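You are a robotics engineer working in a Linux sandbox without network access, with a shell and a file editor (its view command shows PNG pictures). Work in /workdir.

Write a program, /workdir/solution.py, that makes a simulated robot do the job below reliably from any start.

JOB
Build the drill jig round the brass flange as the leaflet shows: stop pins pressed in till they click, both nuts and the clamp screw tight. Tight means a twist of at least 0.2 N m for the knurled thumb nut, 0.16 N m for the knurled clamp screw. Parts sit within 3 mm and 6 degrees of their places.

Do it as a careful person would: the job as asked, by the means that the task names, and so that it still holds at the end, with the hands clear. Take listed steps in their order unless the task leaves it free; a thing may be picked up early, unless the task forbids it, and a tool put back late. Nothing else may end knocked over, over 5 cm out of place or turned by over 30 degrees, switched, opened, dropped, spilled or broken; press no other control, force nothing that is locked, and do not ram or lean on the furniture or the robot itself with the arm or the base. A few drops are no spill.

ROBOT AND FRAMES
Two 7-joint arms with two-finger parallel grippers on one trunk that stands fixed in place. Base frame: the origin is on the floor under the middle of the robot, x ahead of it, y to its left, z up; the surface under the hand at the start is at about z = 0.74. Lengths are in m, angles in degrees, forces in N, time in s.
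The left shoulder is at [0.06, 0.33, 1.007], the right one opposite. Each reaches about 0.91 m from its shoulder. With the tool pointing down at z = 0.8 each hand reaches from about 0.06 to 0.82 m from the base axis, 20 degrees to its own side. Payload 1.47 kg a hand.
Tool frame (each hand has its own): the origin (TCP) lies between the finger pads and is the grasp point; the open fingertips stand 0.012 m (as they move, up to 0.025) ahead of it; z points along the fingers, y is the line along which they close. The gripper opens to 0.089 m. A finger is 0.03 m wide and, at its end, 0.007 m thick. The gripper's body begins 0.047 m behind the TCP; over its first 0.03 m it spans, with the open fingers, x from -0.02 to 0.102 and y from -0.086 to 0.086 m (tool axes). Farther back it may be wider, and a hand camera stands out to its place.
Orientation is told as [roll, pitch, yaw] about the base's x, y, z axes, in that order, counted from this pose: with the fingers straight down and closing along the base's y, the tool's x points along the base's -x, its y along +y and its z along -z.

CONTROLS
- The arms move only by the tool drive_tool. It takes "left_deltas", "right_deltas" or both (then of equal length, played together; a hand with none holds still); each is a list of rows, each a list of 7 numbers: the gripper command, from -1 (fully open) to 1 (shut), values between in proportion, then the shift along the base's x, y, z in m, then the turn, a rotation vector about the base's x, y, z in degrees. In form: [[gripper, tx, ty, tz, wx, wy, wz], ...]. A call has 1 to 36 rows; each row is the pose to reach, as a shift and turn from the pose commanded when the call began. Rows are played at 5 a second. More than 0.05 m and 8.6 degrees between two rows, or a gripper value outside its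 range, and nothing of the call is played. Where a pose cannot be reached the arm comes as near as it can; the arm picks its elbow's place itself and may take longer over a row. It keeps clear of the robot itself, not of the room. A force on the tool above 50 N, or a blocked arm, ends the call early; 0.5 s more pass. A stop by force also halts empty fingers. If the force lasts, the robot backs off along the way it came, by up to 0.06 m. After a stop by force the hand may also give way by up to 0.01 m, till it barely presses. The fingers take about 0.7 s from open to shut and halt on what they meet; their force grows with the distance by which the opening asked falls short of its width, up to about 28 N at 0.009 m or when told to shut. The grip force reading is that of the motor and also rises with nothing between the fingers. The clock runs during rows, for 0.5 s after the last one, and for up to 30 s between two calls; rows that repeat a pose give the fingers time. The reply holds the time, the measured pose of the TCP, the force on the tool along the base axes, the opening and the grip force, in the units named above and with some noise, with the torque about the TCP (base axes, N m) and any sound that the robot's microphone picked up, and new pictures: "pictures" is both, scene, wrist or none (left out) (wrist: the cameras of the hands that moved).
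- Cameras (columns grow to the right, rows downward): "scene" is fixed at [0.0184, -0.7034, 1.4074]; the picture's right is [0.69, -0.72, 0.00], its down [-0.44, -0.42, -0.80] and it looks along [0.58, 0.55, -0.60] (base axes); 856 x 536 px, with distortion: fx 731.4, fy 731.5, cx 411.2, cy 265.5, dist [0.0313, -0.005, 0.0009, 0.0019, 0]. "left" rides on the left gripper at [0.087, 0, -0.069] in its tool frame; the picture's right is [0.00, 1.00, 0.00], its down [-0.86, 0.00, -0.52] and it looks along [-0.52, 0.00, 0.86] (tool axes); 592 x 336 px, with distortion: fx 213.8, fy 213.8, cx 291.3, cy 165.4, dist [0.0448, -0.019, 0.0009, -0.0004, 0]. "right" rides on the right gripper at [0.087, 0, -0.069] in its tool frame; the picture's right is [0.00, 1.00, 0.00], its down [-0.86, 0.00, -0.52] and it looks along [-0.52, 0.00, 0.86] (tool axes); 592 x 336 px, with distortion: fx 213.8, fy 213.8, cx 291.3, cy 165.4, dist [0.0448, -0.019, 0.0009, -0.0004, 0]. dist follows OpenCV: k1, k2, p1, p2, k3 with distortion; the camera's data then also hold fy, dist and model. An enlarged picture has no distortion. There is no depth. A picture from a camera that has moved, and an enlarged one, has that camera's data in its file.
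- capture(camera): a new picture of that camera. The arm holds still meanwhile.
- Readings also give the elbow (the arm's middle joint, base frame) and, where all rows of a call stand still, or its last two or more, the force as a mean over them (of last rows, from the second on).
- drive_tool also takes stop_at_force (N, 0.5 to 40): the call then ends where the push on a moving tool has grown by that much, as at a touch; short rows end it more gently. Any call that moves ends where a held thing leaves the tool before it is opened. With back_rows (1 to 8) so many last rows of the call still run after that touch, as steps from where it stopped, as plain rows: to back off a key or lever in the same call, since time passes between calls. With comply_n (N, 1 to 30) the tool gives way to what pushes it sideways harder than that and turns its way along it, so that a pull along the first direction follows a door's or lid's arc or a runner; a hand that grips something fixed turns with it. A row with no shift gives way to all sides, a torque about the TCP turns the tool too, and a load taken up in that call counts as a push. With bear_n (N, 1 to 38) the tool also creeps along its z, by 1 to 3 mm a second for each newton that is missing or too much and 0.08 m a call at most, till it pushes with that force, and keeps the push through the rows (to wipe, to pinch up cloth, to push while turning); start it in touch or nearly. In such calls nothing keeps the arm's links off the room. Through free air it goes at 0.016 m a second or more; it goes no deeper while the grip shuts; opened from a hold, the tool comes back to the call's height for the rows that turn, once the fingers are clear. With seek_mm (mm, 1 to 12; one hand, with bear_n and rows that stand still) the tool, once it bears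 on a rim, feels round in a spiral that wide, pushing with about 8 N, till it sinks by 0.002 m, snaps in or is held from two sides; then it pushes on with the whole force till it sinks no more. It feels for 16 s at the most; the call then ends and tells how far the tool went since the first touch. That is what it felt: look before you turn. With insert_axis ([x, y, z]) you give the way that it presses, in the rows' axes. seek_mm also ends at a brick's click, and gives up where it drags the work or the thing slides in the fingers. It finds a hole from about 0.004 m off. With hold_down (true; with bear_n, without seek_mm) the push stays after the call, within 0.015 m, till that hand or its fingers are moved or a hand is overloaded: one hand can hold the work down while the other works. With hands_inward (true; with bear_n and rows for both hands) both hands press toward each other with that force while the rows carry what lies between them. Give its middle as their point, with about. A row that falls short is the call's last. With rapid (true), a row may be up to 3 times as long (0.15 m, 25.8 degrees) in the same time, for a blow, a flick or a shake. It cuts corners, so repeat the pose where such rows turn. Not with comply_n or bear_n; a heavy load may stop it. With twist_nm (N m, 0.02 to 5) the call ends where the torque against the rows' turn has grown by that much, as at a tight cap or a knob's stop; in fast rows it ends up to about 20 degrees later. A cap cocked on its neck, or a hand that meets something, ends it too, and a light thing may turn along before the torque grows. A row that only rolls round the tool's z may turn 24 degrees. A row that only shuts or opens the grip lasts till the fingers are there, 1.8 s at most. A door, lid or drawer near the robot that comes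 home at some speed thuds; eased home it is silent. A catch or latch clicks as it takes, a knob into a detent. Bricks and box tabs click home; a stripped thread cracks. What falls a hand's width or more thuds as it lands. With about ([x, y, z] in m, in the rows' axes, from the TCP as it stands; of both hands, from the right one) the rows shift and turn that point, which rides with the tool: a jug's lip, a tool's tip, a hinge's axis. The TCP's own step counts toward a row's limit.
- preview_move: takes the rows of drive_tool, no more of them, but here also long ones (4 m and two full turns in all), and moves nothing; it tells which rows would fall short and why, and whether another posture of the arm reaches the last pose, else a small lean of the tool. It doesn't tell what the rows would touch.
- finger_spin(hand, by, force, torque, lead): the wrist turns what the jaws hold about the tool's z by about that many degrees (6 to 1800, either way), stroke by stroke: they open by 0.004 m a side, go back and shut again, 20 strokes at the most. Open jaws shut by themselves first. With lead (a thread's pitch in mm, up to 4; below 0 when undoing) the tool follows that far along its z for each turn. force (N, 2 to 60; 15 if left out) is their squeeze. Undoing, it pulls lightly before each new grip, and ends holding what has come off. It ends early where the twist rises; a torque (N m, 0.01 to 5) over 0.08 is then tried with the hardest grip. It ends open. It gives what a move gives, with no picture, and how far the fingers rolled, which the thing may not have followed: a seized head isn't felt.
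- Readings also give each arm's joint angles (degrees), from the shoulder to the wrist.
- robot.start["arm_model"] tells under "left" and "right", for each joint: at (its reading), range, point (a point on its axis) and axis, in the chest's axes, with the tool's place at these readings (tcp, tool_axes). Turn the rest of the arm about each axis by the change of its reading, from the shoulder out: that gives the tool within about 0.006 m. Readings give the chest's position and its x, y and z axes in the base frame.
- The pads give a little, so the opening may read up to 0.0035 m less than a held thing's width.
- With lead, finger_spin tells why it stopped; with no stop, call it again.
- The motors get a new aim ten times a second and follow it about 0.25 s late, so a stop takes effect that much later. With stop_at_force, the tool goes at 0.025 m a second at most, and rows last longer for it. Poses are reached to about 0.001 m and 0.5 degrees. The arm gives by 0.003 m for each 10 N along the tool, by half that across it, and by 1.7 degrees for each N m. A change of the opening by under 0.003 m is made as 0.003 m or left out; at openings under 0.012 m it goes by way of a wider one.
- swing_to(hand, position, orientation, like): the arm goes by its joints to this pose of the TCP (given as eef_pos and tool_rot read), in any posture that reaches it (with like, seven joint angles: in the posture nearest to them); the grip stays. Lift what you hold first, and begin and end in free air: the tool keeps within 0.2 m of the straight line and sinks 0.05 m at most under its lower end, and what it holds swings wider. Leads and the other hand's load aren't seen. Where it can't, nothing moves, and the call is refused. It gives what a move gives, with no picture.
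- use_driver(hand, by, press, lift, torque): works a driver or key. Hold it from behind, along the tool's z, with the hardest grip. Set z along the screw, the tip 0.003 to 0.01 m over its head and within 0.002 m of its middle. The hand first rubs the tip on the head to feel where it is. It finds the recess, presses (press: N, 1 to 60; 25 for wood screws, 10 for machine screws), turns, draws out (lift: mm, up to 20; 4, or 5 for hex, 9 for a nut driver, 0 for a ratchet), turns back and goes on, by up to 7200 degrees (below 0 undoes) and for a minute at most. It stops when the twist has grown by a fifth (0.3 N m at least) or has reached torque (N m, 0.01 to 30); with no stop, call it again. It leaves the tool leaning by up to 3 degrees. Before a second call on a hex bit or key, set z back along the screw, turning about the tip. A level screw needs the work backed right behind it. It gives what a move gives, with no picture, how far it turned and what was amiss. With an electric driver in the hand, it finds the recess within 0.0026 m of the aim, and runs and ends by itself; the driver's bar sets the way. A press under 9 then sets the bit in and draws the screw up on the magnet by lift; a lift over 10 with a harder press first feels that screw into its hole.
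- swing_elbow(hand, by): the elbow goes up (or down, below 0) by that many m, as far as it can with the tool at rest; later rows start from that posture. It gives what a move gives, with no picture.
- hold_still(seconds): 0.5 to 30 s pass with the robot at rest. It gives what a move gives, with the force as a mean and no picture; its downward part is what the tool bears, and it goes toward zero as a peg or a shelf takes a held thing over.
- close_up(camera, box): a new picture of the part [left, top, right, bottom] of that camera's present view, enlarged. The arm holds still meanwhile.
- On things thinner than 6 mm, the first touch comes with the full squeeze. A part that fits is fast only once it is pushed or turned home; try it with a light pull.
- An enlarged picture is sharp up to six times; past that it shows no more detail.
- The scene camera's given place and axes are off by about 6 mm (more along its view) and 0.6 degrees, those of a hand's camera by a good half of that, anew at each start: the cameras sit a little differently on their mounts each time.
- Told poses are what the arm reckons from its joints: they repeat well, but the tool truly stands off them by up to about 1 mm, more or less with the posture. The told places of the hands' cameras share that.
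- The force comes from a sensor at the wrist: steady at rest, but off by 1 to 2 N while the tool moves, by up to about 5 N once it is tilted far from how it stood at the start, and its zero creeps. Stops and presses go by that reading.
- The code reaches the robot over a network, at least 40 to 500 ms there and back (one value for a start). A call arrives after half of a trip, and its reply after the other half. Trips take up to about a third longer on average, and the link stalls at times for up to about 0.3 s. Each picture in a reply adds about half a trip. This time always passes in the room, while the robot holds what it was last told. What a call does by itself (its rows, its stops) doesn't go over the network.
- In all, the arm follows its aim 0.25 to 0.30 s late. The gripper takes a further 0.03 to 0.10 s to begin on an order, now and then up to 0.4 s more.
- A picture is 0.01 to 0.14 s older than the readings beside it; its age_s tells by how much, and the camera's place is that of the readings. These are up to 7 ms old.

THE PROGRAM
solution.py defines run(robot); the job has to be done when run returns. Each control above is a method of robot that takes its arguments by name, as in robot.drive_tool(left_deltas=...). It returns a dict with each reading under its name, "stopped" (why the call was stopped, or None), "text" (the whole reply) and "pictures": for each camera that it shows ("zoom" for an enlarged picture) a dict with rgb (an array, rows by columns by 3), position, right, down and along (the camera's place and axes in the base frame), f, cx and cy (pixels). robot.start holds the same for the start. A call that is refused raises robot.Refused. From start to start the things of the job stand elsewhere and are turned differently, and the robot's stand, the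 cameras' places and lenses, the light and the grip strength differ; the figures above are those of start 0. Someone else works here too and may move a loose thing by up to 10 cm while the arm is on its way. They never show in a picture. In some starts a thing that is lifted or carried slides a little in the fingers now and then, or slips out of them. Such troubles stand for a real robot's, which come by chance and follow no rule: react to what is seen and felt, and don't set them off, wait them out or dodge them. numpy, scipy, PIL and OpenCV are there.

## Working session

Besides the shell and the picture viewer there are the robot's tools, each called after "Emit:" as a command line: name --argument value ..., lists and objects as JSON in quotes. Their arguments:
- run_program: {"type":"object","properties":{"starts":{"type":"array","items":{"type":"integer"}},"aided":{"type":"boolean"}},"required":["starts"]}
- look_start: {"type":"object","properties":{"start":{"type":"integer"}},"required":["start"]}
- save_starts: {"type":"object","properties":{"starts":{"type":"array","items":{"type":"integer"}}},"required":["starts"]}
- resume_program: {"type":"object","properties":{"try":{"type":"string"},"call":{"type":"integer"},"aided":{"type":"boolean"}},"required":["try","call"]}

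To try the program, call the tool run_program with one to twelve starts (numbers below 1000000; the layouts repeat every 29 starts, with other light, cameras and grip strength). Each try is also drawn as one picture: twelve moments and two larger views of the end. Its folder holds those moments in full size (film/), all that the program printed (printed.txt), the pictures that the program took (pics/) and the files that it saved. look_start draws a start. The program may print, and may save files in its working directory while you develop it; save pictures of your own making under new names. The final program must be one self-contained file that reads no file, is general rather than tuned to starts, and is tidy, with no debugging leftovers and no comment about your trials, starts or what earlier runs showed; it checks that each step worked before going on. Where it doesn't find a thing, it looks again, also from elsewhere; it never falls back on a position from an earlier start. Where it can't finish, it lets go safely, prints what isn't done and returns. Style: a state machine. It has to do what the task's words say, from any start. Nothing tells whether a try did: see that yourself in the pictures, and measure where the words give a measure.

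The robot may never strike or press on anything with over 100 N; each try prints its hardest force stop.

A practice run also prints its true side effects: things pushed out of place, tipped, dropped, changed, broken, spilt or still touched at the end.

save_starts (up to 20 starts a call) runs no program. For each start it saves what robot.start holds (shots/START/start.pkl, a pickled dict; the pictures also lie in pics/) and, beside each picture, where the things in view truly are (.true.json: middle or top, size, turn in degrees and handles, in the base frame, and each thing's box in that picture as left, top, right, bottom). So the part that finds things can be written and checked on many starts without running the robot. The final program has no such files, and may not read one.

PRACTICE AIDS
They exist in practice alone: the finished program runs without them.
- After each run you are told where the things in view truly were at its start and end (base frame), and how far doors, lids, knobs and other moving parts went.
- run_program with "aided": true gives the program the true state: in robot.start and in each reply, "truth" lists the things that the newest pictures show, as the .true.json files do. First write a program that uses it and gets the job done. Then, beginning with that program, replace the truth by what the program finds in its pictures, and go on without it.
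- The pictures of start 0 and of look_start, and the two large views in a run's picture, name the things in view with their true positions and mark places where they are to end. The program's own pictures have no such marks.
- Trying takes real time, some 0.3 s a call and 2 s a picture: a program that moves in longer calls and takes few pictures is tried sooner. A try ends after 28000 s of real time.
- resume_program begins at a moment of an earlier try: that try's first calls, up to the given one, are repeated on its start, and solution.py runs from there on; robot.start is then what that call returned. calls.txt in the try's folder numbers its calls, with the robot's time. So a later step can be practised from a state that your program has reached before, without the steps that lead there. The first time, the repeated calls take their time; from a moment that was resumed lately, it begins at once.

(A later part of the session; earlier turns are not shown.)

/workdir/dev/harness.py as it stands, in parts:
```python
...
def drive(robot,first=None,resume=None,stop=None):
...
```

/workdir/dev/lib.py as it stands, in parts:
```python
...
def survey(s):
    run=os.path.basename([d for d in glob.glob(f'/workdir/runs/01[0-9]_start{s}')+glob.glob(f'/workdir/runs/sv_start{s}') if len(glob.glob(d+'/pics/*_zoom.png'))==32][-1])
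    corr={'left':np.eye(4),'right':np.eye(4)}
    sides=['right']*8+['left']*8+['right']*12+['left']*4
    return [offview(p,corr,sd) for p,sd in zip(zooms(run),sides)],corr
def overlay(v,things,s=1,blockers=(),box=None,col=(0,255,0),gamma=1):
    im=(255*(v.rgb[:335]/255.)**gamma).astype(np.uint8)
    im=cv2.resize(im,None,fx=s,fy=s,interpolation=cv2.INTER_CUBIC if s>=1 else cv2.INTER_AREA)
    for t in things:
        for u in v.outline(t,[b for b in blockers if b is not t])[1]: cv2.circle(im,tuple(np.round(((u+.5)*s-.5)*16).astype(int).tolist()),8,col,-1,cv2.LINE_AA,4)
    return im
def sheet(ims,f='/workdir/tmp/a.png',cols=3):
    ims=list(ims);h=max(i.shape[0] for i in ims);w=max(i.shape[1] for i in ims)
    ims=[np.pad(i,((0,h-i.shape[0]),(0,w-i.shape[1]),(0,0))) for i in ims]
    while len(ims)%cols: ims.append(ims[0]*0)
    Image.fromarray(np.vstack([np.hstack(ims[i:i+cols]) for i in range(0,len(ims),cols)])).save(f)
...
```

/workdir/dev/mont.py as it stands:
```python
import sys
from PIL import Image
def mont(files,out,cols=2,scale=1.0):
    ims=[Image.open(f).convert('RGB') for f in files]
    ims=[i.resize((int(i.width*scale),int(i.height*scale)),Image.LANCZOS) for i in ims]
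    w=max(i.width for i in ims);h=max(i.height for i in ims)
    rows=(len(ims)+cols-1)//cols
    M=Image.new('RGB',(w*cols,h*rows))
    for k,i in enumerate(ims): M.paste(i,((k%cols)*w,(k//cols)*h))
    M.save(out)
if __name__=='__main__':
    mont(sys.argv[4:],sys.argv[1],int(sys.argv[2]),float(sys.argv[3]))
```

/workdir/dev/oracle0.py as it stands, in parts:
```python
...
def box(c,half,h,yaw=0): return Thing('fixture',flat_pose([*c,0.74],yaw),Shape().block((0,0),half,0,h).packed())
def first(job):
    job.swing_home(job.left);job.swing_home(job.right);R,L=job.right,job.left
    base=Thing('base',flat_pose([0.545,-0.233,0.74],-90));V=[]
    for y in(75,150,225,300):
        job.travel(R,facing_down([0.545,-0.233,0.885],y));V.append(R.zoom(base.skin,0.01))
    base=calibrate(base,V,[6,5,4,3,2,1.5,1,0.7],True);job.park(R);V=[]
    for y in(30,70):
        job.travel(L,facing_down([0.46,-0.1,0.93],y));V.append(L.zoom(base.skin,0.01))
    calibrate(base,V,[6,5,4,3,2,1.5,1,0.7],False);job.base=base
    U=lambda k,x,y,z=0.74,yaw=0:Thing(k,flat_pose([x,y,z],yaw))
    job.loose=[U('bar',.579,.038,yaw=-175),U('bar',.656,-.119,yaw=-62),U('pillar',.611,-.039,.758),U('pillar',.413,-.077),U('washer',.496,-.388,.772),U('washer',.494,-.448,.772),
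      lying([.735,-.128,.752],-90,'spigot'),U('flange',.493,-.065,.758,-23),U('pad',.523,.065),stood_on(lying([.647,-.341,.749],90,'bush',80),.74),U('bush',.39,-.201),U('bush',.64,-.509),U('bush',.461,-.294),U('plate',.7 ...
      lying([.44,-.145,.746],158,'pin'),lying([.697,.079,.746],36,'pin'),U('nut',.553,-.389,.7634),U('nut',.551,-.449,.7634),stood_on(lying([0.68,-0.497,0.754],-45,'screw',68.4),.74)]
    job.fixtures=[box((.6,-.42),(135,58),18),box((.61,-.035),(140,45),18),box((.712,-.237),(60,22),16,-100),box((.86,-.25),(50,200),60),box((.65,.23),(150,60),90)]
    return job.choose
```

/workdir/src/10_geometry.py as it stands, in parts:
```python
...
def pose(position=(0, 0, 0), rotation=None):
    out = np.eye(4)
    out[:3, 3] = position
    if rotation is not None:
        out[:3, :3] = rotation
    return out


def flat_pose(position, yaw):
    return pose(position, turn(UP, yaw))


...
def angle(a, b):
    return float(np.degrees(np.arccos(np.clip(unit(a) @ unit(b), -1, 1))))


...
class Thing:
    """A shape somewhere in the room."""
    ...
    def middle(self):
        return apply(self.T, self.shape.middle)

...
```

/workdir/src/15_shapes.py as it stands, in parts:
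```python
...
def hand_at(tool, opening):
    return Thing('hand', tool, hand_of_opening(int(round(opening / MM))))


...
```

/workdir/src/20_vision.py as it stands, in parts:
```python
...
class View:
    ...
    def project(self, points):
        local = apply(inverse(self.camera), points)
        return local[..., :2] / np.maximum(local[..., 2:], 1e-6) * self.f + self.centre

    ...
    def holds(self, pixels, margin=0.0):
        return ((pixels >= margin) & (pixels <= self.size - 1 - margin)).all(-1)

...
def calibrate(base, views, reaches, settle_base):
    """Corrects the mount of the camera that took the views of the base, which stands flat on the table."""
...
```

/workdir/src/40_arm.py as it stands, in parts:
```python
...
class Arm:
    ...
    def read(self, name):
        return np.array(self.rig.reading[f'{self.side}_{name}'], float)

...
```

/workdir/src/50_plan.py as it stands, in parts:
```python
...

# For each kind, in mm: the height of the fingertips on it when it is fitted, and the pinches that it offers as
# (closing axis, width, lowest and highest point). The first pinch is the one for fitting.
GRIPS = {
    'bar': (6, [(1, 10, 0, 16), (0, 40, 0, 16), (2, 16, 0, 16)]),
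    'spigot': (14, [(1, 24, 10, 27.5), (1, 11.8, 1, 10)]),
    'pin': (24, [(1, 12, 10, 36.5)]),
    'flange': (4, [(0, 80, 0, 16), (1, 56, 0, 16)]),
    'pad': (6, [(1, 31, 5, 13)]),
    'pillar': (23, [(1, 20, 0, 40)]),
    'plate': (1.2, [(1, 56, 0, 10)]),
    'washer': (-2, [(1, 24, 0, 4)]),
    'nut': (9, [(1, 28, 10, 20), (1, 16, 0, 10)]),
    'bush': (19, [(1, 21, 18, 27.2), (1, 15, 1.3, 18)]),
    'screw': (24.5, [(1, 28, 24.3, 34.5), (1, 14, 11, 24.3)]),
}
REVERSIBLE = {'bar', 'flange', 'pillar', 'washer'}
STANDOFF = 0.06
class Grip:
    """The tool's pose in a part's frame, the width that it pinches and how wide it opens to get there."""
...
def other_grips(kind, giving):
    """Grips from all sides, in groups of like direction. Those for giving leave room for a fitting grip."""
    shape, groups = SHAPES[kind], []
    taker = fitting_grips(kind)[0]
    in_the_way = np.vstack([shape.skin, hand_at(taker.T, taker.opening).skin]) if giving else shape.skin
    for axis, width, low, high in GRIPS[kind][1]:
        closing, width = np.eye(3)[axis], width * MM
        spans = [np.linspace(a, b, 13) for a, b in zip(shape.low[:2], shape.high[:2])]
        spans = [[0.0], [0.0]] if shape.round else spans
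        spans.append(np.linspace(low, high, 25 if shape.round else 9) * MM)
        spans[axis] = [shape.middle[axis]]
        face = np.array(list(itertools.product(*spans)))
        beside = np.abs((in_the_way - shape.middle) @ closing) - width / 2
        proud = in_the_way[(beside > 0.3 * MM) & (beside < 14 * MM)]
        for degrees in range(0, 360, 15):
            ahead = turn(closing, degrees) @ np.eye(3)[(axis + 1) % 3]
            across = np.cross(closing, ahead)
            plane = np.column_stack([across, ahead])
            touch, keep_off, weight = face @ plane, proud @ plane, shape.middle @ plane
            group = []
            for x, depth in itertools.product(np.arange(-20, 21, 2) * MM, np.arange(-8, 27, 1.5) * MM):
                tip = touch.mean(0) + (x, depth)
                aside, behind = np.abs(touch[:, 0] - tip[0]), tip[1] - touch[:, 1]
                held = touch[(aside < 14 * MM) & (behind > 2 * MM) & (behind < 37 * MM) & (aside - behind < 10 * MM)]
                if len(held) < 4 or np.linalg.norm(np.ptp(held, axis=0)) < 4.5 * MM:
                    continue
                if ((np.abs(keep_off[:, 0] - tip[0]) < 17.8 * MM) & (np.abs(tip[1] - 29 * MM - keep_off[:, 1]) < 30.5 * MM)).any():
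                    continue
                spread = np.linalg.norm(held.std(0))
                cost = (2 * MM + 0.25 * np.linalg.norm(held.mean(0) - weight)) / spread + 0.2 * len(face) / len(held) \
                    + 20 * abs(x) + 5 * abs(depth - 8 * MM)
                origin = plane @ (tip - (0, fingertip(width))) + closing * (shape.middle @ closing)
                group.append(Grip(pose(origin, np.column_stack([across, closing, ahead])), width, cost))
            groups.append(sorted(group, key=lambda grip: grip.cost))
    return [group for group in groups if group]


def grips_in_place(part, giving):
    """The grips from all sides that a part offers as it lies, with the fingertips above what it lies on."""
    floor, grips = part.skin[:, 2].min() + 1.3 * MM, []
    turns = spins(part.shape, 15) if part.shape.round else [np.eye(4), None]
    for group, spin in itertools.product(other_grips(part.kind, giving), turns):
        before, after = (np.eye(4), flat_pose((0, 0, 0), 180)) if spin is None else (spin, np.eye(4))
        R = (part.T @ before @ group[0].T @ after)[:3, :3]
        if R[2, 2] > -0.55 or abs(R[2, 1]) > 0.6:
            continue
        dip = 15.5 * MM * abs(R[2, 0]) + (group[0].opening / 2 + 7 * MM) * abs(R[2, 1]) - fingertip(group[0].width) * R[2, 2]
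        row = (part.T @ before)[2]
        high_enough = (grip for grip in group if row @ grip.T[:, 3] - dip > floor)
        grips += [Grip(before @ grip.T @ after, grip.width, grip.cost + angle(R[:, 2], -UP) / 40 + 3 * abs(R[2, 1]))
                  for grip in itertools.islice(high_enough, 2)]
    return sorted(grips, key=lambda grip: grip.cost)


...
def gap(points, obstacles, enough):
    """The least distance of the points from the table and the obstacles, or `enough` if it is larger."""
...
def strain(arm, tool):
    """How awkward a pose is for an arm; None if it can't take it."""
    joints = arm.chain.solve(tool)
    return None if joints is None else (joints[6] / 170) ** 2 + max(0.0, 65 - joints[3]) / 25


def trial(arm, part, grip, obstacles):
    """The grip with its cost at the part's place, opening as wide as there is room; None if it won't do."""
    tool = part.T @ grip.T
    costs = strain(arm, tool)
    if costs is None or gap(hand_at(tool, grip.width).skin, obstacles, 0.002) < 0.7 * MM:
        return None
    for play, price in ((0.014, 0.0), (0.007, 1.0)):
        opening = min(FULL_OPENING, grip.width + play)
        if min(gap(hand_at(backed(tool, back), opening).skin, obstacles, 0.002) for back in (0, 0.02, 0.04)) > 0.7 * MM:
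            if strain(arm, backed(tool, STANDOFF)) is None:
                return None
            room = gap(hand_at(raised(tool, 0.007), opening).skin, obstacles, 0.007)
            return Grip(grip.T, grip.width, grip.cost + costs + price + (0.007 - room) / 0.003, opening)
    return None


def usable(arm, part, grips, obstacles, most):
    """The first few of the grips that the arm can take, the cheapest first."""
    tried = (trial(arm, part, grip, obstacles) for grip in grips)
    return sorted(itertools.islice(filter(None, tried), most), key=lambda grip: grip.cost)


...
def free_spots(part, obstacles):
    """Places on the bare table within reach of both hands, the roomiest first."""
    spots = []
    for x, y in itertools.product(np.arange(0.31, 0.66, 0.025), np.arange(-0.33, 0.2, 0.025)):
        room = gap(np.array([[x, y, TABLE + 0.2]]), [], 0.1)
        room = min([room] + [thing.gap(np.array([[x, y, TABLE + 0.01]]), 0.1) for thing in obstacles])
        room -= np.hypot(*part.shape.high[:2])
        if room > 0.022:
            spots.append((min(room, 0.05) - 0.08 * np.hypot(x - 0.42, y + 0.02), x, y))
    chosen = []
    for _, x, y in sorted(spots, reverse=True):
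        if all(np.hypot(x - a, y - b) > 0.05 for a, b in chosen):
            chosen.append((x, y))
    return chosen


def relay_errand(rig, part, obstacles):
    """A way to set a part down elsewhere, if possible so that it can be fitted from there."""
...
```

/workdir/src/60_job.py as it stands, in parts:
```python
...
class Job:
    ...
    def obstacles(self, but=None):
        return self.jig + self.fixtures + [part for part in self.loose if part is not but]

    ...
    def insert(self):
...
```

```bash
cd /workdir; python - <<'E'
s=open('dev/oracle0.py').read()
s=s.replace("box((.6,-.42),(135,58),18),box((.61,-.035),(140,45),18)","box((.609,-.42),(146,60),18,-1),box((.615,-.032),(145,60),18)").replace("box((.65,.23),(150,60),90)","box((.615,.162),(145,50),90),box((.615,.31),(145,65),60)").replace("box((.86,-.25),(50,200),60)","box((.84,-.30),(50,205),60)")
open('dev/oracle0.py','w').write(s)
E
cat dev/survey1.py dev/load.py dev/ex.py dev/t_or.py; ls tmp | head -50; ls runs/014_start0; head -30 runs/014_start0/calls.txt
```

```text
import sys; sys.path.insert(0,'/workdir/dev')
from x import *
def run(robot):
    sys.stdout=open('log.txt','w',buffering=1)
    x=X(robot)
    def tiles(h):
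        for v in(0,108):
            for u in(98,292): x.call('close_up',camera=h,box=[u,v,u+197,v+112])
    x.go('right',[0.42,-0.45,1.05],rpy(0,0,0),hold=1);tiles('right')
    x.go('right',[0.69,-0.45,1.05],rpy(0,0,0),hold=1);tiles('right')
    x.go('left',[0.67,0.10,1.05],rpy(0,0,0),hold=1);tiles('left')
    x.go('left',[0.42,0.10,1.05],rpy(0,0,0),hold=1);tiles('left')
    x.go('left',[0.3,0.3,1.05])
    x.go('right',[0.68,-0.18,1.05],rpy(0,0,0),hold=1);tiles('right')
    x.go('right',[0.42,-0.18,1.05],rpy(0,0,0),hold=1);tiles('right')
    tr=robot.start['truth']
    b=[t for t in tr if t['name']=='jig base'][0]
    B=np.array([*b['centre'][:2],0.758])
    for yaw in(15,105,195,285):
        x.go('right',B+[0,0,0.125],rpy(0,0,yaw),hold=2); x.show('right')
        x.zoom('right',B+[0,0,0.01],1.6)
    x.go('right',[0.3,-0.42,1.0],rpy(0,0,150))
    d=B[:2]-[0.06,0.33];az=np.degrees(np.arctan2(d[1],d[0]));D=np.linalg.norm(d);P=np.array([*(B[:2]-d/D*max(0.12,D-0.66)),0.93])
    for yaw in(az+35,az-45):
        x.go('left',P,rpy(0,0,yaw),hold=2); x.show('left')
        x.zoom('left',B+[0,0,0.01],2.4)
    for box in([100,150,297,262],[285,150,482,262]): x.call('close_up',camera='left',box=box)
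    x.show('left');print(robot.preview_move(left_deltas=[[-1,0,0,-0.05,0,0,0],[-1,0.3,0,-0.05,0,0,0],[-1,0,0,0,0,0,170],[-1,0,0,0,0,0,0]]))
import json,glob,os,numpy as np,cv2
from PIL import Image
def loadpic(f):
    j=json.load(open(f.replace('.png','.json')))
    p={k:(np.array(v) if isinstance(v,list) else v) for k,v in j.items()}
    p['rgb']=np.array(Image.open(f).convert('RGB')); return p
def zooms(run): return [loadpic(f) for f in sorted(glob.glob(f'/workdir/runs/{run}/pics/*_zoom.png'),key=lambda f:int(os.path.basename(f).split('_')[0]))]
def truth(s):
    s%=29; things=[]
    for c in ['scene','right','left']:
        for t in json.load(open(f'/workdir/shots/{s}/pics/000_{c}.true.json'))['things']:
            if not any(u['name']==t['name'] and u['centre']==t['centre'] for u in things): things.append(t)
    return things
from lib import *
class Ex:
    def __init__(s,robot):
        sys.stdout=open('log.txt','w',buffering=1);s.rig=Rig(robot);s.L,s.R=s.rig.left,s.rig.right;s.n=0
    def show(s,a,tag=''):
        r=s.rig.reading
        extra=[l for l in r['text'].split('\n') if not l.startswith(('left_','right_','chest','clock','left joints','right joints'))]
        print(tag,r['clock'],a.read('eef_pos').tolist(),a.read('tool_rot'),'F',a.force,'M',a.read('moment'),'w',a.opening,a.read('grip_force'),a.joints.round().astype(int),r['stopped'],extra)
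    def swing(s,a,T):
        q=a.chain.solve(T)
        s.rig.call('swing_to',hand=a.side,position=T[:3,3].tolist(),orientation=Rotation.from_matrix(T[:3,:3]@DOWN).as_euler('xyz',True).tolist(),like=q.tolist());a.forget_aim();s.show(a,'swing')
    def go(s,a,T,step=0.04,tag='go',**k):
        q=a.chain.solve(T);roll=0 if q is None else (q[6]-a.joints[6])*(1 if a.side=='right' else -1)
        a.drive(between(a.aim,T,step,roll)+[T],**k);s.show(a,tag)
    def save(s,v,things):
        Image.fromarray(overlay(v,things,blockers=things)).save(f'o{s.n:02d}.png');s.n+=1
    def cal(s,B,yaw):
        s.swing(s.L,facing_down([0.3,0.25,1.0],170));s.swing(s.R,facing_down([0.4,-0.33,1.0],180))
        base=Thing('base',flat_pose([*B,0.74],yaw));V=[]
        for y in(75,150,225,300):
            s.go(s.R,facing_down([*B,0.885],y));V.append(s.R.zoom(base.skin,0.01))
        base=calibrate(base,V,[6,5,4,3,2,1.5,1,0.7],True)
        s.go(s.R,facing_down([0.35,-0.4,0.95],180));V=[]
        for y in(30,70):
            s.go(s.L,facing_down([0.46,-0.1,0.93],y));V.append(s.L.zoom(base.skin,0.01))
        calibrate(base,V,[6,5,4,3,2,1.5,1,0.7],False)
        print(base.T[:3,3],base.score,{k:cs(v) for k,v in s.rig.corrections.items()})
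        import pickle;pickle.dump((base.T,s.rig.corrections),open('/workdir/tmp/state.pkl','wb'))
        return base
def lying(p,yaw,kind,tilt=90):
    R=turn(UP,yaw)@turn([0,1,0],tilt);return Thing(kind,pose(np.array(p)-R@SHAPES[kind].middle,R))
def back(T,d): return shifted(T,-d*T[:3,2])
from oracle0 import *
V,corr=survey(0)
base=calibrate(Thing('base',flat_pose([0.545,-0.233,0.74],-90)),V[24:28],[6,5,4,3,2,1.5,1,0.7],True);calibrate(base,V[28:30],[6,5,4,3,2,1.5,1,0.7],False)
X,Y=np.meshgrid(np.arange(0.25,1.0,0.001),np.arange(0.35,-0.7,-0.001));P=np.stack([X,Y,0*X+0.758],-1)
out=np.zeros(X.shape+(3,),np.uint8);best=np.zeros(X.shape)+9
for v in V[:24]:
    uv=v.project(P).astype(np.float32);d=np.linalg.norm(P-v.camera[:3,3],axis=2);m=v.holds(uv)&(d<best)
    out[m]=cv2.remap(v.rgb,uv,None,1)[m];best[m]=d[m]
out[::100]=255;out[:,50::100]=255;out[50::100,::5]=255
Image.fromarray(out).save('/workdir/tmp/a.png')
a.png
b.png
c.png
cal0.npy
cal1.npy
cal_009_0.npy
cal_009_10.npy
cal_009_11.npy
lay0.png
lay18.png
lay27.png
lay9.png
state.pkl
calls.txt
film
film.png
log.txt
o00.png
o01.png
pics
printed.txt
solution.py
1 3.9 s swing_to
2 7.8 s swing_to
3 11.5 s drive_tool
4 11.7 s close_up
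5 14.7 s drive_tool
6 14.8 s close_up
7 17.8 s drive_tool
8 18.0 s close_up
9 21.0 s drive_tool
10 21.1 s close_up
11 25.9 s drive_tool
12 30.4 s drive_tool
13 30.5 s close_up
14 32.5 s drive_tool
15 32.7 s close_up
16 36.3 s drive_tool
17 36.5 s close_up
18 38.1 s drive_tool
19 40.2 s drive_tool
20 41.5 s drive_tool
21 42.9 s drive_tool
22 43.0 s close_up
23 47.4 s drive_tool
24 49.8 s drive_tool
25 50.0 s close_up
26 50.4 s preview_move
27 51.9 s drive_tool
28 53.9 s drive_tool
29 54.0 s capture
30 54.4 s capture
```

View /workdir/start0/pics/000_scene.png

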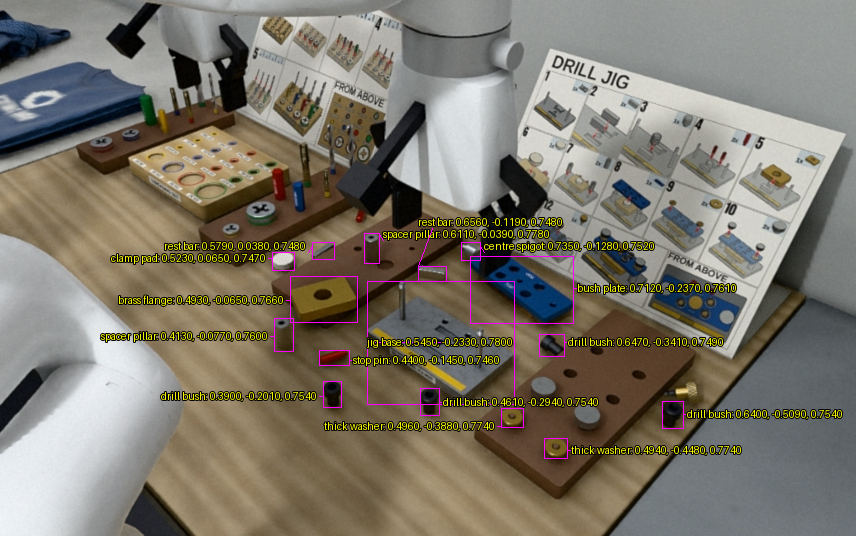

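Emit:
run_program --starts '[0]'

```text
start 0: the program ran to its end; ended at 65 s after 44 calls; force stops 0; side effects: none; picture: runs/015_start0/film.png
truly, at the start (base frame, m): jig base middle [0.545, -0.233, 0.78], turned -90.0 degrees; rest bar middle [0.579, 0.038, 0.748], turned -175.0 degrees; spacer pillar middle [0.611, -0.039, 0.778], turned -87.0 degrees; thick washer middle [0.496, -0.388, 0.774], turned -91.0 degrees; rest bar middle [0.656, -0.119, 0.748], turned -62.0 degrees; spacer pillar middle [0.413, -0.077, 0.76], turned 79.0 degrees; thick washer middle [0.494, -0.448, 0.774], turned -91.0 degrees; centre spigot middle [0.735, -0.128, 0.752], turned 180.0 degrees; brass flange middle [0.493, -0.065, 0.766], turned -23.0 degrees; clamp pad middle [0.523, 0.065, 0.747], turned -178.0 degrees; drill bush middle [0.647, -0.341, 0.749], turned 31.0 degrees; drill bush middle [0.39, -0.201, 0.754], turned 39.0 degrees; drill bush middle [0.64, -0.509, 0.754], turned -85.0 degrees; drill bush middle [0.461, -0.294, 0.754], turned 20.0 degrees; bush plate middle [0.712, -0.237, 0.761], turned -100.0 degrees; stop pin middle [0.44, -0.145, 0.746], turned -22.0 degrees
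truly, at the end (base frame, m): jig base middle [0.545, -0.233, 0.78], turned -90.0 degrees; rest bar middle [0.579, 0.038, 0.748], turned -175.0 degrees; spacer pillar middle [0.611, -0.039, 0.778], turned -87.0 degrees; thick washer middle [0.496, -0.388, 0.774], turned -91.0 degrees; rest bar middle [0.565, -0.233, 0.762], turned 89.0 degrees; spacer pillar middle [0.413, -0.077, 0.76], turned 79.0 degrees; thick washer middle [0.494, -0.448, 0.774], turned -91.0 degrees; centre spigot middle [0.735, -0.128, 0.752], turned 180.0 degrees; brass flange middle [0.493, -0.065, 0.766], turned -23.0 degrees; clamp pad middle [0.523, 0.065, 0.747], turned -178.0 degrees; drill bush middle [0.647, -0.341, 0.749], turned 31.0 degrees; drill bush middle [0.39, -0.201, 0.754], turned 39.0 degrees; drill bush middle [0.64, -0.509, 0.754], turned -85.0 degrees; drill bush middle [0.461, -0.294, 0.754], turned 20.0 degrees; bush plate middle [0.712, -0.237, 0.761], turned -100.0 degrees; stop pin middle [0.44, -0.145, 0.746], turned -22.0 degrees
```

```bash
cd /workdir/runs/015_start0; cat log.txt; tail -30 moves.txt | cut -c1-260; ls
```

```text
choose 22 t=34 rest bar 1
   direct_errand rest bar 1 right 1.33 [0.656, -0.119, 0.748] 
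fetch 22 t=34 rest bar 1
   part [-0.7, 0.1, -0.3, -0.3, -0.5, 0.4] 0.57 o000
bring 31 t=49 rest bar 1
   load bar [0.0, -1.0, -1.9, 0.3, -0.1, -0.0] 0.70 o001
   base [0.2, -0.0, -0.1, -0.0, -0.0, 0.1] 0.82 o002
   load bar [0.1, 0.5, 0.3, 0.1, 0.0, -0.1] 0.68 o003
   base [-0.1, 0.0, -0.2, -0.0, -0.0, 0.0] 0.80 o004
insert 38 t=57 rest bar 1
   down 1.0mm [-0.6, 0.0, 0.1] [0.3, -0.6, 1.0]mm 
check 42 t=63 rest bar 1
   seated [-0.2, 0.0, -0.7, 1.6, 1.3, -0.6] 0.82 o005
choose 44 t=65 rest bar 2
Traceback (most recent call last):
  File "/workdir/dev/harness.py", line 46, in drive
    state=job.step(state) if hasattr(job,'step') else state()
                                                      ~~~~~^^
  File "/workdir/src/60_job.py", line 166, in choose
    raise Trouble(f'no way to take a {self.seat.kind}')
lib.Trouble: no way to take a bar
end 44 cpu 6
15 preview_move right 17 {}  ['every row is in reach']
16 drive_tool right 18 {} [0.3196, -0.4501, 0.9801] [-0.1, 0.1, 165.0] [0.0, 0.1, -0.3] [-0.01, -0.02, 0.01] 0.0889 [-152.6, 52.1, 140.1, 145.9, -30.8, 80.1, 20.9] t=26.4 []
17 preview_move left 19 {}  ['every row is in reach']
18 drive_tool left 20 {} [0.4593, -0.101, 0.9301] [-0.2, -0.2, 30.1] [0.6, 0.4, 0.1] [-0.06, 0.09, 0.0] 0.0889 [36.2, 24.7, 13.5, 91.2, -6.4, 64.7, -98.6] t=31.3 []
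19 close_up left
20 preview_move left 5 {}  ['every row is in reach']
21 drive_tool left 6 {} [0.4599, -0.0995, 0.9303] [0.1, 0.2, 70.3] [0.7, 0.7, 0.2] [-0.11, 0.1, 0.0] 0.0889 [40.2, 24.4, 8.2, 91.0, -3.6, 64.9, -60.5] t=33.6 []
22 close_up left
23 preview_move left 14 {}  ['every row is in reach']
24 drive_tool left 15 {} [0.3004, 0.3008, 0.9797] [0.0, -0.1, 174.9] [0.4, 0.3, -0.1] [-0.05, 0.07, 0.01] 0.0889 [14.8, -48.7, -6.1, 153.4, -4.7, 75.3, 6.8] t=37.9 []
25 preview_move right 11 {}  ['every row is in reach']
26 drive_tool right 12 {} [0.6554, -0.1189, 0.8304] [-0.1, -0.3, 118.1] [0.3, 0.2, 0.0] [-0.03, 0.03, 0.01] 0.05 [-136.9, -44.3, 147.3, 82.8, 26.1, 60.4, 66.7] t=41.3 []
27 close_up right
28 drive_tool right 4 {} [0.6547, -0.1187, 0.8108] [-0.3, 0.4, 118.6] [-0.4, -0.1, -0.1] [0.03, -0.08, 0.01] 0.0241 [-136.2, -45.8, 147.2, 84.1, 27.0, 57.6, 65.9] t=43.2 []
29 drive_tool right 9 {'stop_at_force': 5} [0.6552, -0.1189, 0.7705] [-0.3, 0.4, 118.6] [0.3, -0.1, 0.2] [0.02, 0.03, 0.01] 0.0241 [-136.5, -49.8, 147.9, 84.6, 29.8, 53.8, 64.4] t=45.8 []
30 drive_tool right 1 {} [0.6552, -0.1189, 0.7707] [-0.3, 0.4, 118.6] [0.1, 0.0, 0.4] [0.0, 0.0, 0.01] 0.0101 [-136.4, -49.8, 147.8, 84.6, 29.7, 53.9, 64.4] t=47.1 []
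31 drive_tool right 5 {} [0.6553, -0.1186, 0.796] [-0.3, 0.4, 118.6] [-0.3, 0.1, -0.4] [-0.01, -0.05, 0.0] 0.0101 [-136.5, -47.2, 147.7, 84.4, 27.7, 56.2, 65.5] t=48.8 []
32 preview_move right 24 {}  ['every row is in reach']
33 drive_tool right 25 {} [0.5642, -0.233, 0.8142] [0.0, -0.1, -90.1] [-0.2, 0.4, -0.4] [-0.05, -0.05, 0.01] 0.0101 [-139.2, -23.6, 148.5, 117.2, 17.6, 43.7, -91.3] t=54.7 []
34 close_up right
35 close_up right
36 drive_tool right 4 {} [0.5648, -0.2319, 0.7965] [0.3, -0.4, -90.1] [-0.2, 0.2, -0.6] [-0.02, -0.04, 0.01] 0.0101 [-139.2, -25.9, 149.0, 117.6, 19.2, 41.3, -92.1] t=56.9 []
37 close_up right
38 close_up right
39 drive_tool right 2 {} [0.5649, -0.232, 0.7922] [-0.1, -0.8, -90.1] [0.0, -0.2, -0.3] [0.04, -0.02, 0.01] 0.0101 [-139.1, -26.7, 149.0, 117.3, 19.3, 41.4, -92.1] t=58.6 []
40 drive_tool right 7 {'stop_at_force': 3} [0.5649, -0.2327, 0.7873] [-0.1, -0.8, -90.1] [-0.6, -0.2, -0.2] [-0.03, -0.06, 0.02] 0.0101 [-139.3, -27.4, 149.2, 117.3, 20.0, 40.8, -92.6] t=60.6 ["stopped in row 7 (right hand): the force on the tool changed by as
41 drive_tool right 1 {} [0.5643, -0.232, 0.7873] [-0.1, -0.8, -90.1] [-0.3, 0.1, 0.2] [-0.01, -0.07, 0.02] 0.0173 [-139.2, -27.3, 149.2, 117.4, 19.9, 40.8, -92.5] t=61.7 []
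42 drive_tool right 4 {} [0.5647, -0.233, 0.8178] [-0.1, -0.8, -90.1] [0.1, 0.0, 0.1] [0.0, -0.01, 0.01] 0.0173 [-137.1, -23.9, 146.4, 116.8, 17.6, 44.6, -91.0] t=63.2 []
43 drive_tool right 4 {} [0.5645, -0.2324, 0.8395] [-0.1, -0.7, -90.1] [-0.1, 0.1, -0.1] [-0.01, -0.02, 0.0] 0.0889 [-135.6, -21.6, 144.6, 116.0, 15.8, 47.5, -89.9] t=64.8 []
44 close_up right
calls.txt
film
film.png
log.txt
moves.txt
o000.jpg
o001.jpg
o002.jpg
o003.jpg
o004.jpg
o005.jpg
pics
printed.txt
solution.py
st
```

```bash
cd /workdir/runs/015_start0; head -16 moves.txt | cut -c1-260; python - <<'E'
import pickle
s=pickle.load(open('/workdir/shots/0/start.pkl','rb'))
print(s['arm_model']['right'])
E
cd /workdir; python dev/mont.py tmp/a.png 3 1 runs/015_start0/o00*.jpg
```

```text
1 swing_to left 0 {'hand': 'left', 'position': [0.3, 0.3, 0.98], 'orientation': [0.0, 0.0, 175.0]} [0.3003, 0.3003, 0.9797] [0.1, 0.1, 174.9] [-0.1, 0.5, 0.4] [-0.07, -0.02, 0.0] 0.0889 [6.7, -48.7, 0.2, 153.6, 0.2, 74.9, 1.7] t=3.8 []
2 swing_to right 0 {'hand': 'right', 'position': [0.32, -0.45, 0.98], 'orientation': [0.0, 0.0, 165.0]} [0.3199, -0.4504, 0.9801] [-0.1, -0.1, 165.0] [-0.1, 0.4, 0.1] [-0.05, -0.04, 0.01] 0.0889 [-24.5, -37.7, -0.3, 147.7, -0.1, 70.1, -9.7] t=7.8 []
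3 preview_move right 12 {}  ['every row is in reach']
4 drive_tool right 13 {} [0.5453, -0.2325, 0.885] [0.4, 0.2, 74.9] [0.0, 0.0, -0.1] [0.0, -0.02, 0.01] 0.0889 [-21.3, 12.5, 34.2, 118.1, -8.8, 52.3, 122.9] t=11.3 []
5 close_up right
6 preview_move right 10 {}  ['every row is in reach']
7 drive_tool right 11 {} [0.5449, -0.2331, 0.8846] [-0.4, 0.0, 150.1] [-0.2, 0.2, 0.1] [-0.02, -0.04, 0.01] 0.0889 [-30.9, 13.7, 44.2, 118.8, -11.8, 51.6, 49.7] t=14.6 []
8 close_up right
9 preview_move right 10 {}  ['every row is in reach']
10 drive_tool right 11 {} [0.5454, -0.2332, 0.8853] [-0.3, 0.1, -134.9] [0.1, 0.2, 0.0] [-0.03, 0.0, 0.02] 0.0889 [-41.3, 17.5, 55.7, 118.0, -17.6, 53.3, -21.1] t=17.9 []
11 close_up right
12 preview_move right 10 {}  ['every row is in reach']
13 drive_tool right 11 {} [0.5446, -0.2329, 0.8848] [0.1, 0.0, -60.1] [-0.3, 0.2, -0.2] [-0.03, -0.06, 0.01] 0.0889 [-53.3, 26.5, 70.7, 117.5, -30.1, 56.9, -87.0] t=21.2 []
14 close_up right
15 preview_move right 17 {}  ['every row is in reach']
16 drive_tool right 18 {} [0.3196, -0.4501, 0.9801] [-0.1, 0.1, 165.0] [0.0, 0.1, -0.3] [-0.01, -0.02, 0.01] 0.0889 [-152.6, 52.1, 140.1, 145.9, -30.8, 80.1, 20.9] t=26.4 []
{'at': [-57.64, -36.09, 37.47, 125.6, 21.09, 84.85, 152.14], 'range': [[-175.0, 175.0], [-116.0, 118.0], [-175.0, 175.0], [-3.0, 181.0], [-175.0, 175.0], [-95.0, 178.0], [-175.0, 175.0]], 'point': [[0.06, -0.33, 0.0], [0.06, -0.33, 0.0], [-0.0324, -0.1842, 0.2368], [0.0126, -0.1955, 0.2613], [0.333, -0.3333, 0.3024], [0.333, -0.3333, 0.3024], [0.4002, -0.3688, 0.2054]], 'axis': [[0.0, 0.0, 1.0], [0.8447, 0.5352, 0.0], [-0.3153, 0.4976, 0.8081], [0.4072, 0.8401, -0.3584], [0.8805, -0.4653, -0.0902], [0.4672, 0.8841, 0.0], [-0.0004, 0.0002, -1.0]], 'slides': [False, False, False, False, False, False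, False], 'tcp': [0.4001, -0.3688, 0.0556], 'tool_axes': [[-1.0, 0.0, 0.0004], [0.0, 1.0, 0.0002], [-0.0004, 0.0002, -1.0]]}
```

View /workdir/tmp/a.png

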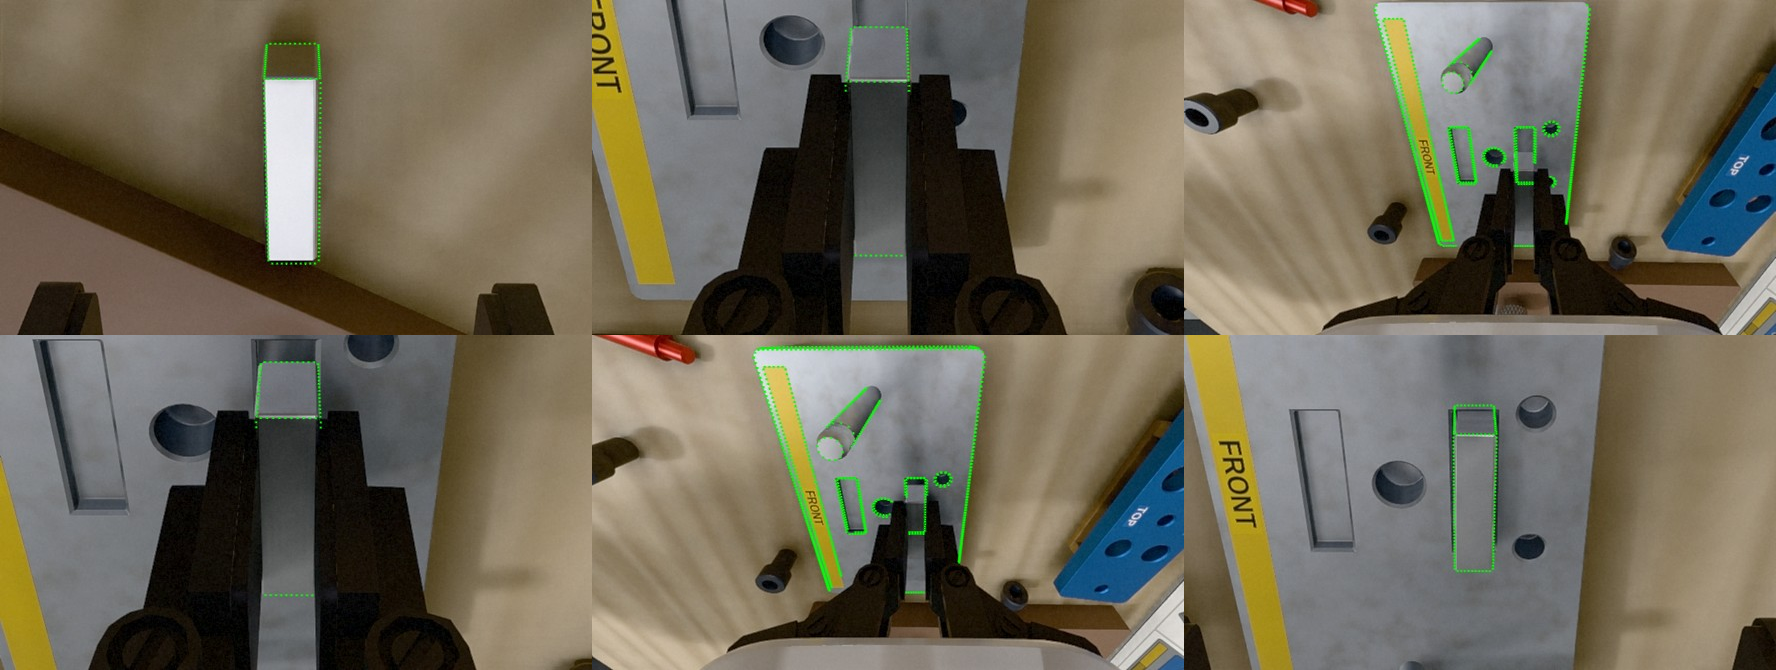

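```bash
cd /workdir
cat dev/t_plan.py; cat > dev/t_b.py <<'E'
from oracle0 import *
job,name,n=pickle.load(open('/workdir/runs/015_start0/st/44.pkl','rb'))
p=[p for p in job.loose if p.kind=='bar'][0];ob=job.obstacles(p)
for giving in(True,False):
  t=time.time();G=grips_in_place(p,giving);print(len(G),time.time()-t)
  for arm in(job.right,job.left):
    t=time.time();U=usable(arm,p,G,ob,10);print(arm.side,len(U),time.time()-t,[round(g.cost,1) for g in U])
V,corr=survey(0)
base=calibrate(Thing('base',flat_pose([0.545,-0.233,0.74],-90)),V[24:28],[6,5,4,3,2,1.5,1,0.7],True);calibrate(base,V[28:30],[6,5,4,3,2,1.5,1,0.7],False)
sheet([overlay(v,[p]) for v in V[:24] if v.holds(v.project(p.middle),20)])
E
cd dev; python t_b.py
```

```text
from ex import *
import pickle,types
s=pickle.load(open(f'/workdir/shots/0/start.pkl','rb'))
rig=Rig(types.SimpleNamespace(start=s))
base=Thing('base',flat_pose([0.545,-0.233,0.74],-90))
def d(e):
    if e is None: return None
    T=e.part.T@e.grip.T
    return e.arm.side,'w',round(e.grip.width*1000),'cost',round(e.cost,2),'z',T[:3,2].round(2),'in part',(e.grip.T[:3,3]*1000).round(1),'meet',None if e.meeting is None else (e.meeting[:3,3],e.meeting[:3,2].round(2)),'spot',None if e.spot is None else (e.spot[:3,3],e.spot[:3,2].round(2))
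for p in [lying([0.44,-0.145,0.746],158,'pin'),lying([0.697,0.079,0.746],36,'pin'),lying([0.735,-0.128,0.752],-90,'spigot'),lying([0.647,-0.341,0.749],90,'bush',80),stood_on(lying([0.68,-0.497,0.754],-45,'screw',68.4),.74),stood_on(lying([0.6,-0.65,0.754],-45,'screw',180),.74),Thing('spigot',flat_pose([0.888,0.088,0.74],0)),stood_on(Thing('bar',pose([0.638,0.106,0.745],turn([1,0,0],90))),.74),Thing('flange',flat_pose([0.527,0.08,0.758],83)),Thing('bar',flat_pose([0.834,0.088,0.74],20)),lying([0.787,-0.07,0.75],10,'pillar')]:
    t=time.time();e=final_errand(rig,p,[base]) or relay_errand(rig,p,[base]);print(p.kind,round(time.time()-t,1),str(d(e)).replace('array','').replace('np.float64',''))
28 1.3348584175109863
right 0 0.08099150657653809 []
left 0 0.0905601978302002 []
56 2.016111135482788
right 0 0.16541147232055664 []
left 0 0.17108798027038574 []
```

View /workdir/tmp/a.png

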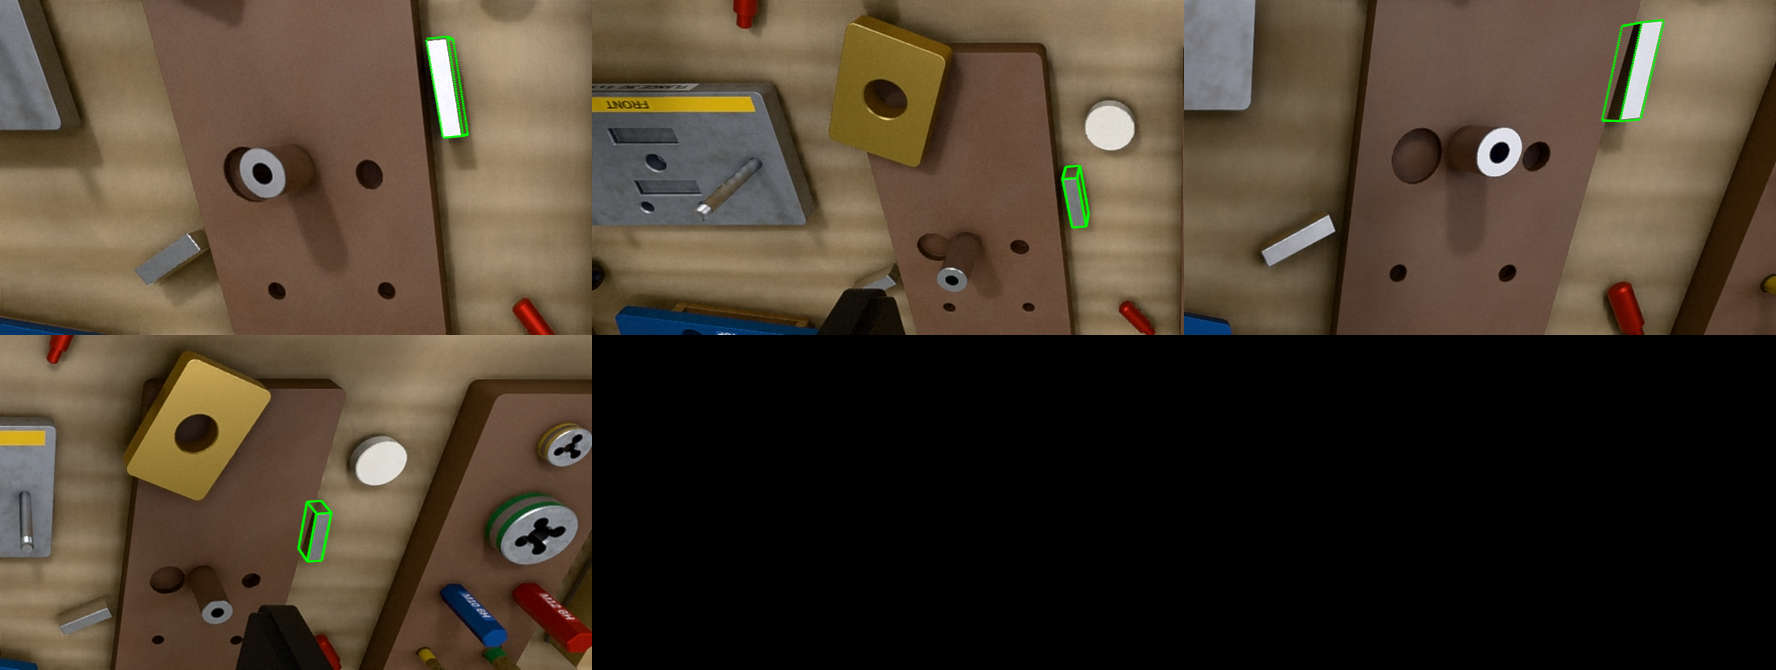

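```bash
cd /workdir; python - <<'E'
s=open('src/50_plan.py').read()
a=s.index('# For each kind, in mm');b=s.index('REVERSIBLE')
s=s[:a]+'''# For each kind, in mm: the height of the fingertips on it when it is fitted, and the pinches that it offers as
# (closing axis, width, the pinched face's span along each of the other axes). The first pinch is the one for fitting.
GRIPS = {
    'bar': (6, [(1, 10, (-20, 20), (0, 16)), (0, 40, (-5, 5), (0, 16)), (2, 16, (-20, 20), (-5, 5))]),
    'spigot': (14, [(1, 24, (0, 0), (10, 27.5)), (1, 11.8, (0, 0), (1, 10)), (2, 30, (-4, 4), (-4, 4))]),
    'pin': (24, [(1, 12, (0, 0), (10, 36.5)), (2, 38, (-2.5, 2.5), (-2.5, 2.5))]),
    'flange': (4, [(0, 80, (-23, 23), (0, 16)), (1, 56, (-35, 35), (0, 16))]),
    'pad': (6, [(1, 31, (0, 0), (5, 13))]),
    'pillar': (23, [(1, 20, (0, 0), (0, 40)), (2, 40, (-7, 7), (-7, 7))]),
    'plate': (1.2, [(1, 56, (-75, 75), (0, 10))]),
    'washer': (-2, [(1, 24, (0, 0), (0, 4))]),
    'nut': (9, [(1, 28, (0, 0), (10, 20)), (1, 16, (0, 0), (0, 10))]),
    'bush': (19, [(1, 21, (0, 0), (18, 27.2)), (1, 15, (0, 0), (1.3, 18)), (2, 28, (-5, 5), (-5, 5))]),
    'screw': (24.5, [(1, 28, (0, 0), (24.3, 34.5)), (1, 14, (0, 0), (11, 24.3))]),
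}
'''+s[b:]
s=s.replace('''    for axis, width, low, high in GRIPS[kind][1]:
        closing, width = np.eye(3)[axis], width * MM
        spans = [np.linspace(a, b, 13) for a, b in zip(shape.low[:2], shape.high[:2])]
        spans = [[0.0], [0.0]] if shape.round else spans
        spans.append(np.linspace(low, high, 25 if shape.round else 9) * MM)
        spans[axis] = [shape.middle[axis]]
''','''    for axis, width, *spans in GRIPS[kind][1]:
        closing, width = np.eye(3)[axis], width * MM
        spans = [np.unique(np.linspace(*span, 13)) * MM for span in spans]
        spans.insert(axis, [shape.middle[axis]])
''')
s=s.replace("            group = []\n","            by_offset = {}\n")
s=s.replace("                group.append(Grip(pose(origin, np.column_stack([across, closing, ahead])), width, cost))\n            groups.append(sorted(group, key=lambda grip: grip.cost))\n    return [group for group in groups if group]",
"                grip = Grip(pose(origin, np.column_stack([across, closing, ahead])), width, cost)\n                by_offset.setdefault(int(np.digitize(x / MM, (-11, -7, 7, 11))), []).append(grip)\n            groups += [sorted(group, key=lambda grip: grip.cost) for group in by_offset.values()]\n    return groups")
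s=s.replace("len(held) < 4 or np.linalg.norm(np.ptp(held, axis=0)) < 4.5 * MM","len(held) < 3 or np.linalg.norm(np.ptp(held, axis=0)) < 4.2 * MM")
s=s.replace("in groups of like direction.","in groups of like direction and offset.")
s=s.replace('''        high_enough = (grip for grip in group if row @ grip.T[:, 3] - dip > floor)
        grips += [Grip(before @ grip.T @ after, grip.width, grip.cost + angle(R[:, 2], -UP) / 40 + 3 * abs(R[2, 1]))
                  for grip in itertools.islice(high_enough, 2)]
''','''        for above in (0, 4 * MM):
            grip = next((grip for grip in group if row @ grip.T[:, 3] - dip > floor + above), None)
            if grip:
                cost = grip.cost + angle(R[:, 2], -UP) / 40 + 3 * abs(R[2, 1])
                grips.append(Grip(before @ grip.T @ after, grip.width, cost))
            if not grip or row @ grip.T[:, 3] - dip > floor + 4 * MM:
                break
''')
s=s.replace('''    costs = strain(arm, tool)
    if costs is None or gap(hand_at(tool, grip.width).skin, obstacles, 0.002) < 0.7 * MM:
        return None
''','''    costs = strain(arm, tool) if gap(hand_at(tool, grip.width).skin, obstacles, 0.002) > 0.7 * MM else None
    if costs is None:
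        return None
''')
s=s.replace('''        room = gap(np.array([[x, y, TABLE + 0.2]]), [], 0.1)
        room = min([room] + [thing.gap(np.array([[x, y, TABLE + 0.01]]), 0.1) for thing in obstacles])
        room -= np.hypot(*part.shape.high[:2])
''','''        room = min(thing.gap(np.array([[x, y, TABLE + 0.01]]), 0.1) for thing in obstacles) - part.shape.reach
''')
open('src/50_plan.py','w').write(s)
E
cd dev; sed -i '/^V,corr/,$d' t_b.py; cat >> t_b.py <<'E'
t=time.time();e=relay_errand(job.rig,p,ob);print(e.arm.side,e.cost,e.grip.T.round(4),e.spot[:3,3],time.time()-t)
E
python t_b.py; python t_plan.py
```

```text
100 1.938992977142334
right 4 0.3824422359466553 [np.float64(3.3), np.float64(3.3), np.float64(3.7), np.float64(6.1)]
left 4 0.3864576816558838 [np.float64(2.9), np.float64(3.3), np.float64(3.7), np.float64(5.7)]
212 3.504102945327759
right 4 0.4434046745300293 [np.float64(3.3), np.float64(3.3), np.float64(3.7), np.float64(6.1)]
left 4 0.45156264305114746 [np.float64(2.9), np.float64(3.3), np.float64(3.7), np.float64(5.7)]
left 10.914422510474083 [[ 0.     1.     0.     0.   ]
 [ 1.     0.    -0.    -0.012]
 [-0.     0.    -1.     0.026]
 [ 0.     0.     0.     1.   ]] [0.385 0.02  0.74 ] 1.1350631713867188
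pin 0.7 ('left', 'w', 12, 'cost', (4.94), 'z', ([-0.,  0., -1.]), 'in part', ([20.9, -0. ,  5.2]), 'meet', (([0.4  , 0.043, 0.827]), ([ 0.  , -0.71,  0.71])), 'spot', None)
pin 0.1 ('left', 'w', 12, 'cost', (5.03), 'z', ([-0., -0., -1.]), 'in part', ([20.9,  0. ,  5.3]), 'meet', (([0.4  , 0.043, 0.827]), ([ 0.  , -0.71,  0.71])), 'spot', None)
spigot 8.5 ('right', 'w', 30, 'cost', (9.31), 'z', ([-0., -0., -1.]), 'in part', ([16.2, -0. , 15. ]), 'meet', None, 'spot', (([ 0.41 , -0.015,  0.752]), ([ 0., -1.,  0.])))
bush 3.2 ('right', 'w', 21, 'cost', (10.02), 'z', ([-0.  , -0.09, -1.  ]), 'in part', ([17.4,  0. , 27.3]), 'meet', None, 'spot', (([ 0.41 , -0.044,  0.747]), ([0.  , 0.98, 0.17])))
screw 1.5 ('right', 'w', 28, 'cost', (9.99), 'z', ([ 0.08, -0.08, -0.99]), 'in part', ([15.7,  0. , 33.6]), 'meet', None, 'spot', (([ 0.399, -0.041,  0.744]), ([0.66, 0.66, 0.37])))
screw 1.8 ('right', 'w', 14, 'cost', (9.37), 'z', ([ 0., -0., -1.]), 'in part', ([ 0. ,  0. , -3.3]), 'meet', None, 'spot', (([ 0.41 , -0.03 ,  0.774]), ([ 0., -0., -1.])))
spigot 1.2 ('left', 'w', 24, 'cost', (12.54), 'z', ([ 0.71, -0.  , -0.71]), 'in part', ([-22.6,   0. ,  30. ]), 'meet', None, 'spot', (([ 0.41, -0.03,  0.74]), ([0., 0., 1.])))
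bar 1.7 ('left', 'w', 40, 'cost', (4.06), 'z', ([ 0., -0., -1.]), 'in part', ([  0. , -21.4,   8. ]), 'meet', (([0.4  , 0.036, 0.834]), ([ 0.  , -0.71,  0.71])), 'spot', None)
flange 0.0 ('right', 'w', 80, 'cost', (0.08), 'z', ([ 0.,  0., -1.]), 'in part', ([ 0. ,  0. , 19.4]), 'meet', None, 'spot', None)
bar 2.6 ('left', 'w', 10, 'cost', (11.55), 'z', ([ 0.66,  0.24, -0.71]), 'in part', ([-5.2,  0. , 30.2]), 'meet', None, 'spot', (([ 0.41, -0.03,  0.74]), ([0., 0., 1.])))
pillar 3.9 ('right', 'w', 20, 'cost', (9.83), 'z', ([ 0.25,  0.04, -0.97]), 'in part', ([19.9,  0. , 18.8]), 'meet', None, 'spot', (([ 0.39 , -0.033,  0.75 ]), ([0.98, 0.17, 0.  ])))
```

```bash
cd /workdir; cat > dev/res.sh <<'E'
#!/bin/bash
# usage: res.sh run N  -> writes a solution.py that resumes from runs/run/st/N.pkl
cat > /workdir/solution.py <<F
import sys; sys.path.insert(0,'/workdir/dev')
from oracle0 import *
def run(robot):
    drive(robot,resume='/workdir/runs/$1/st/$2.pkl'$3)
F
E
chmod +x dev/res.sh; dev/res.sh 015_start0 44
```

```text
(no output)
```

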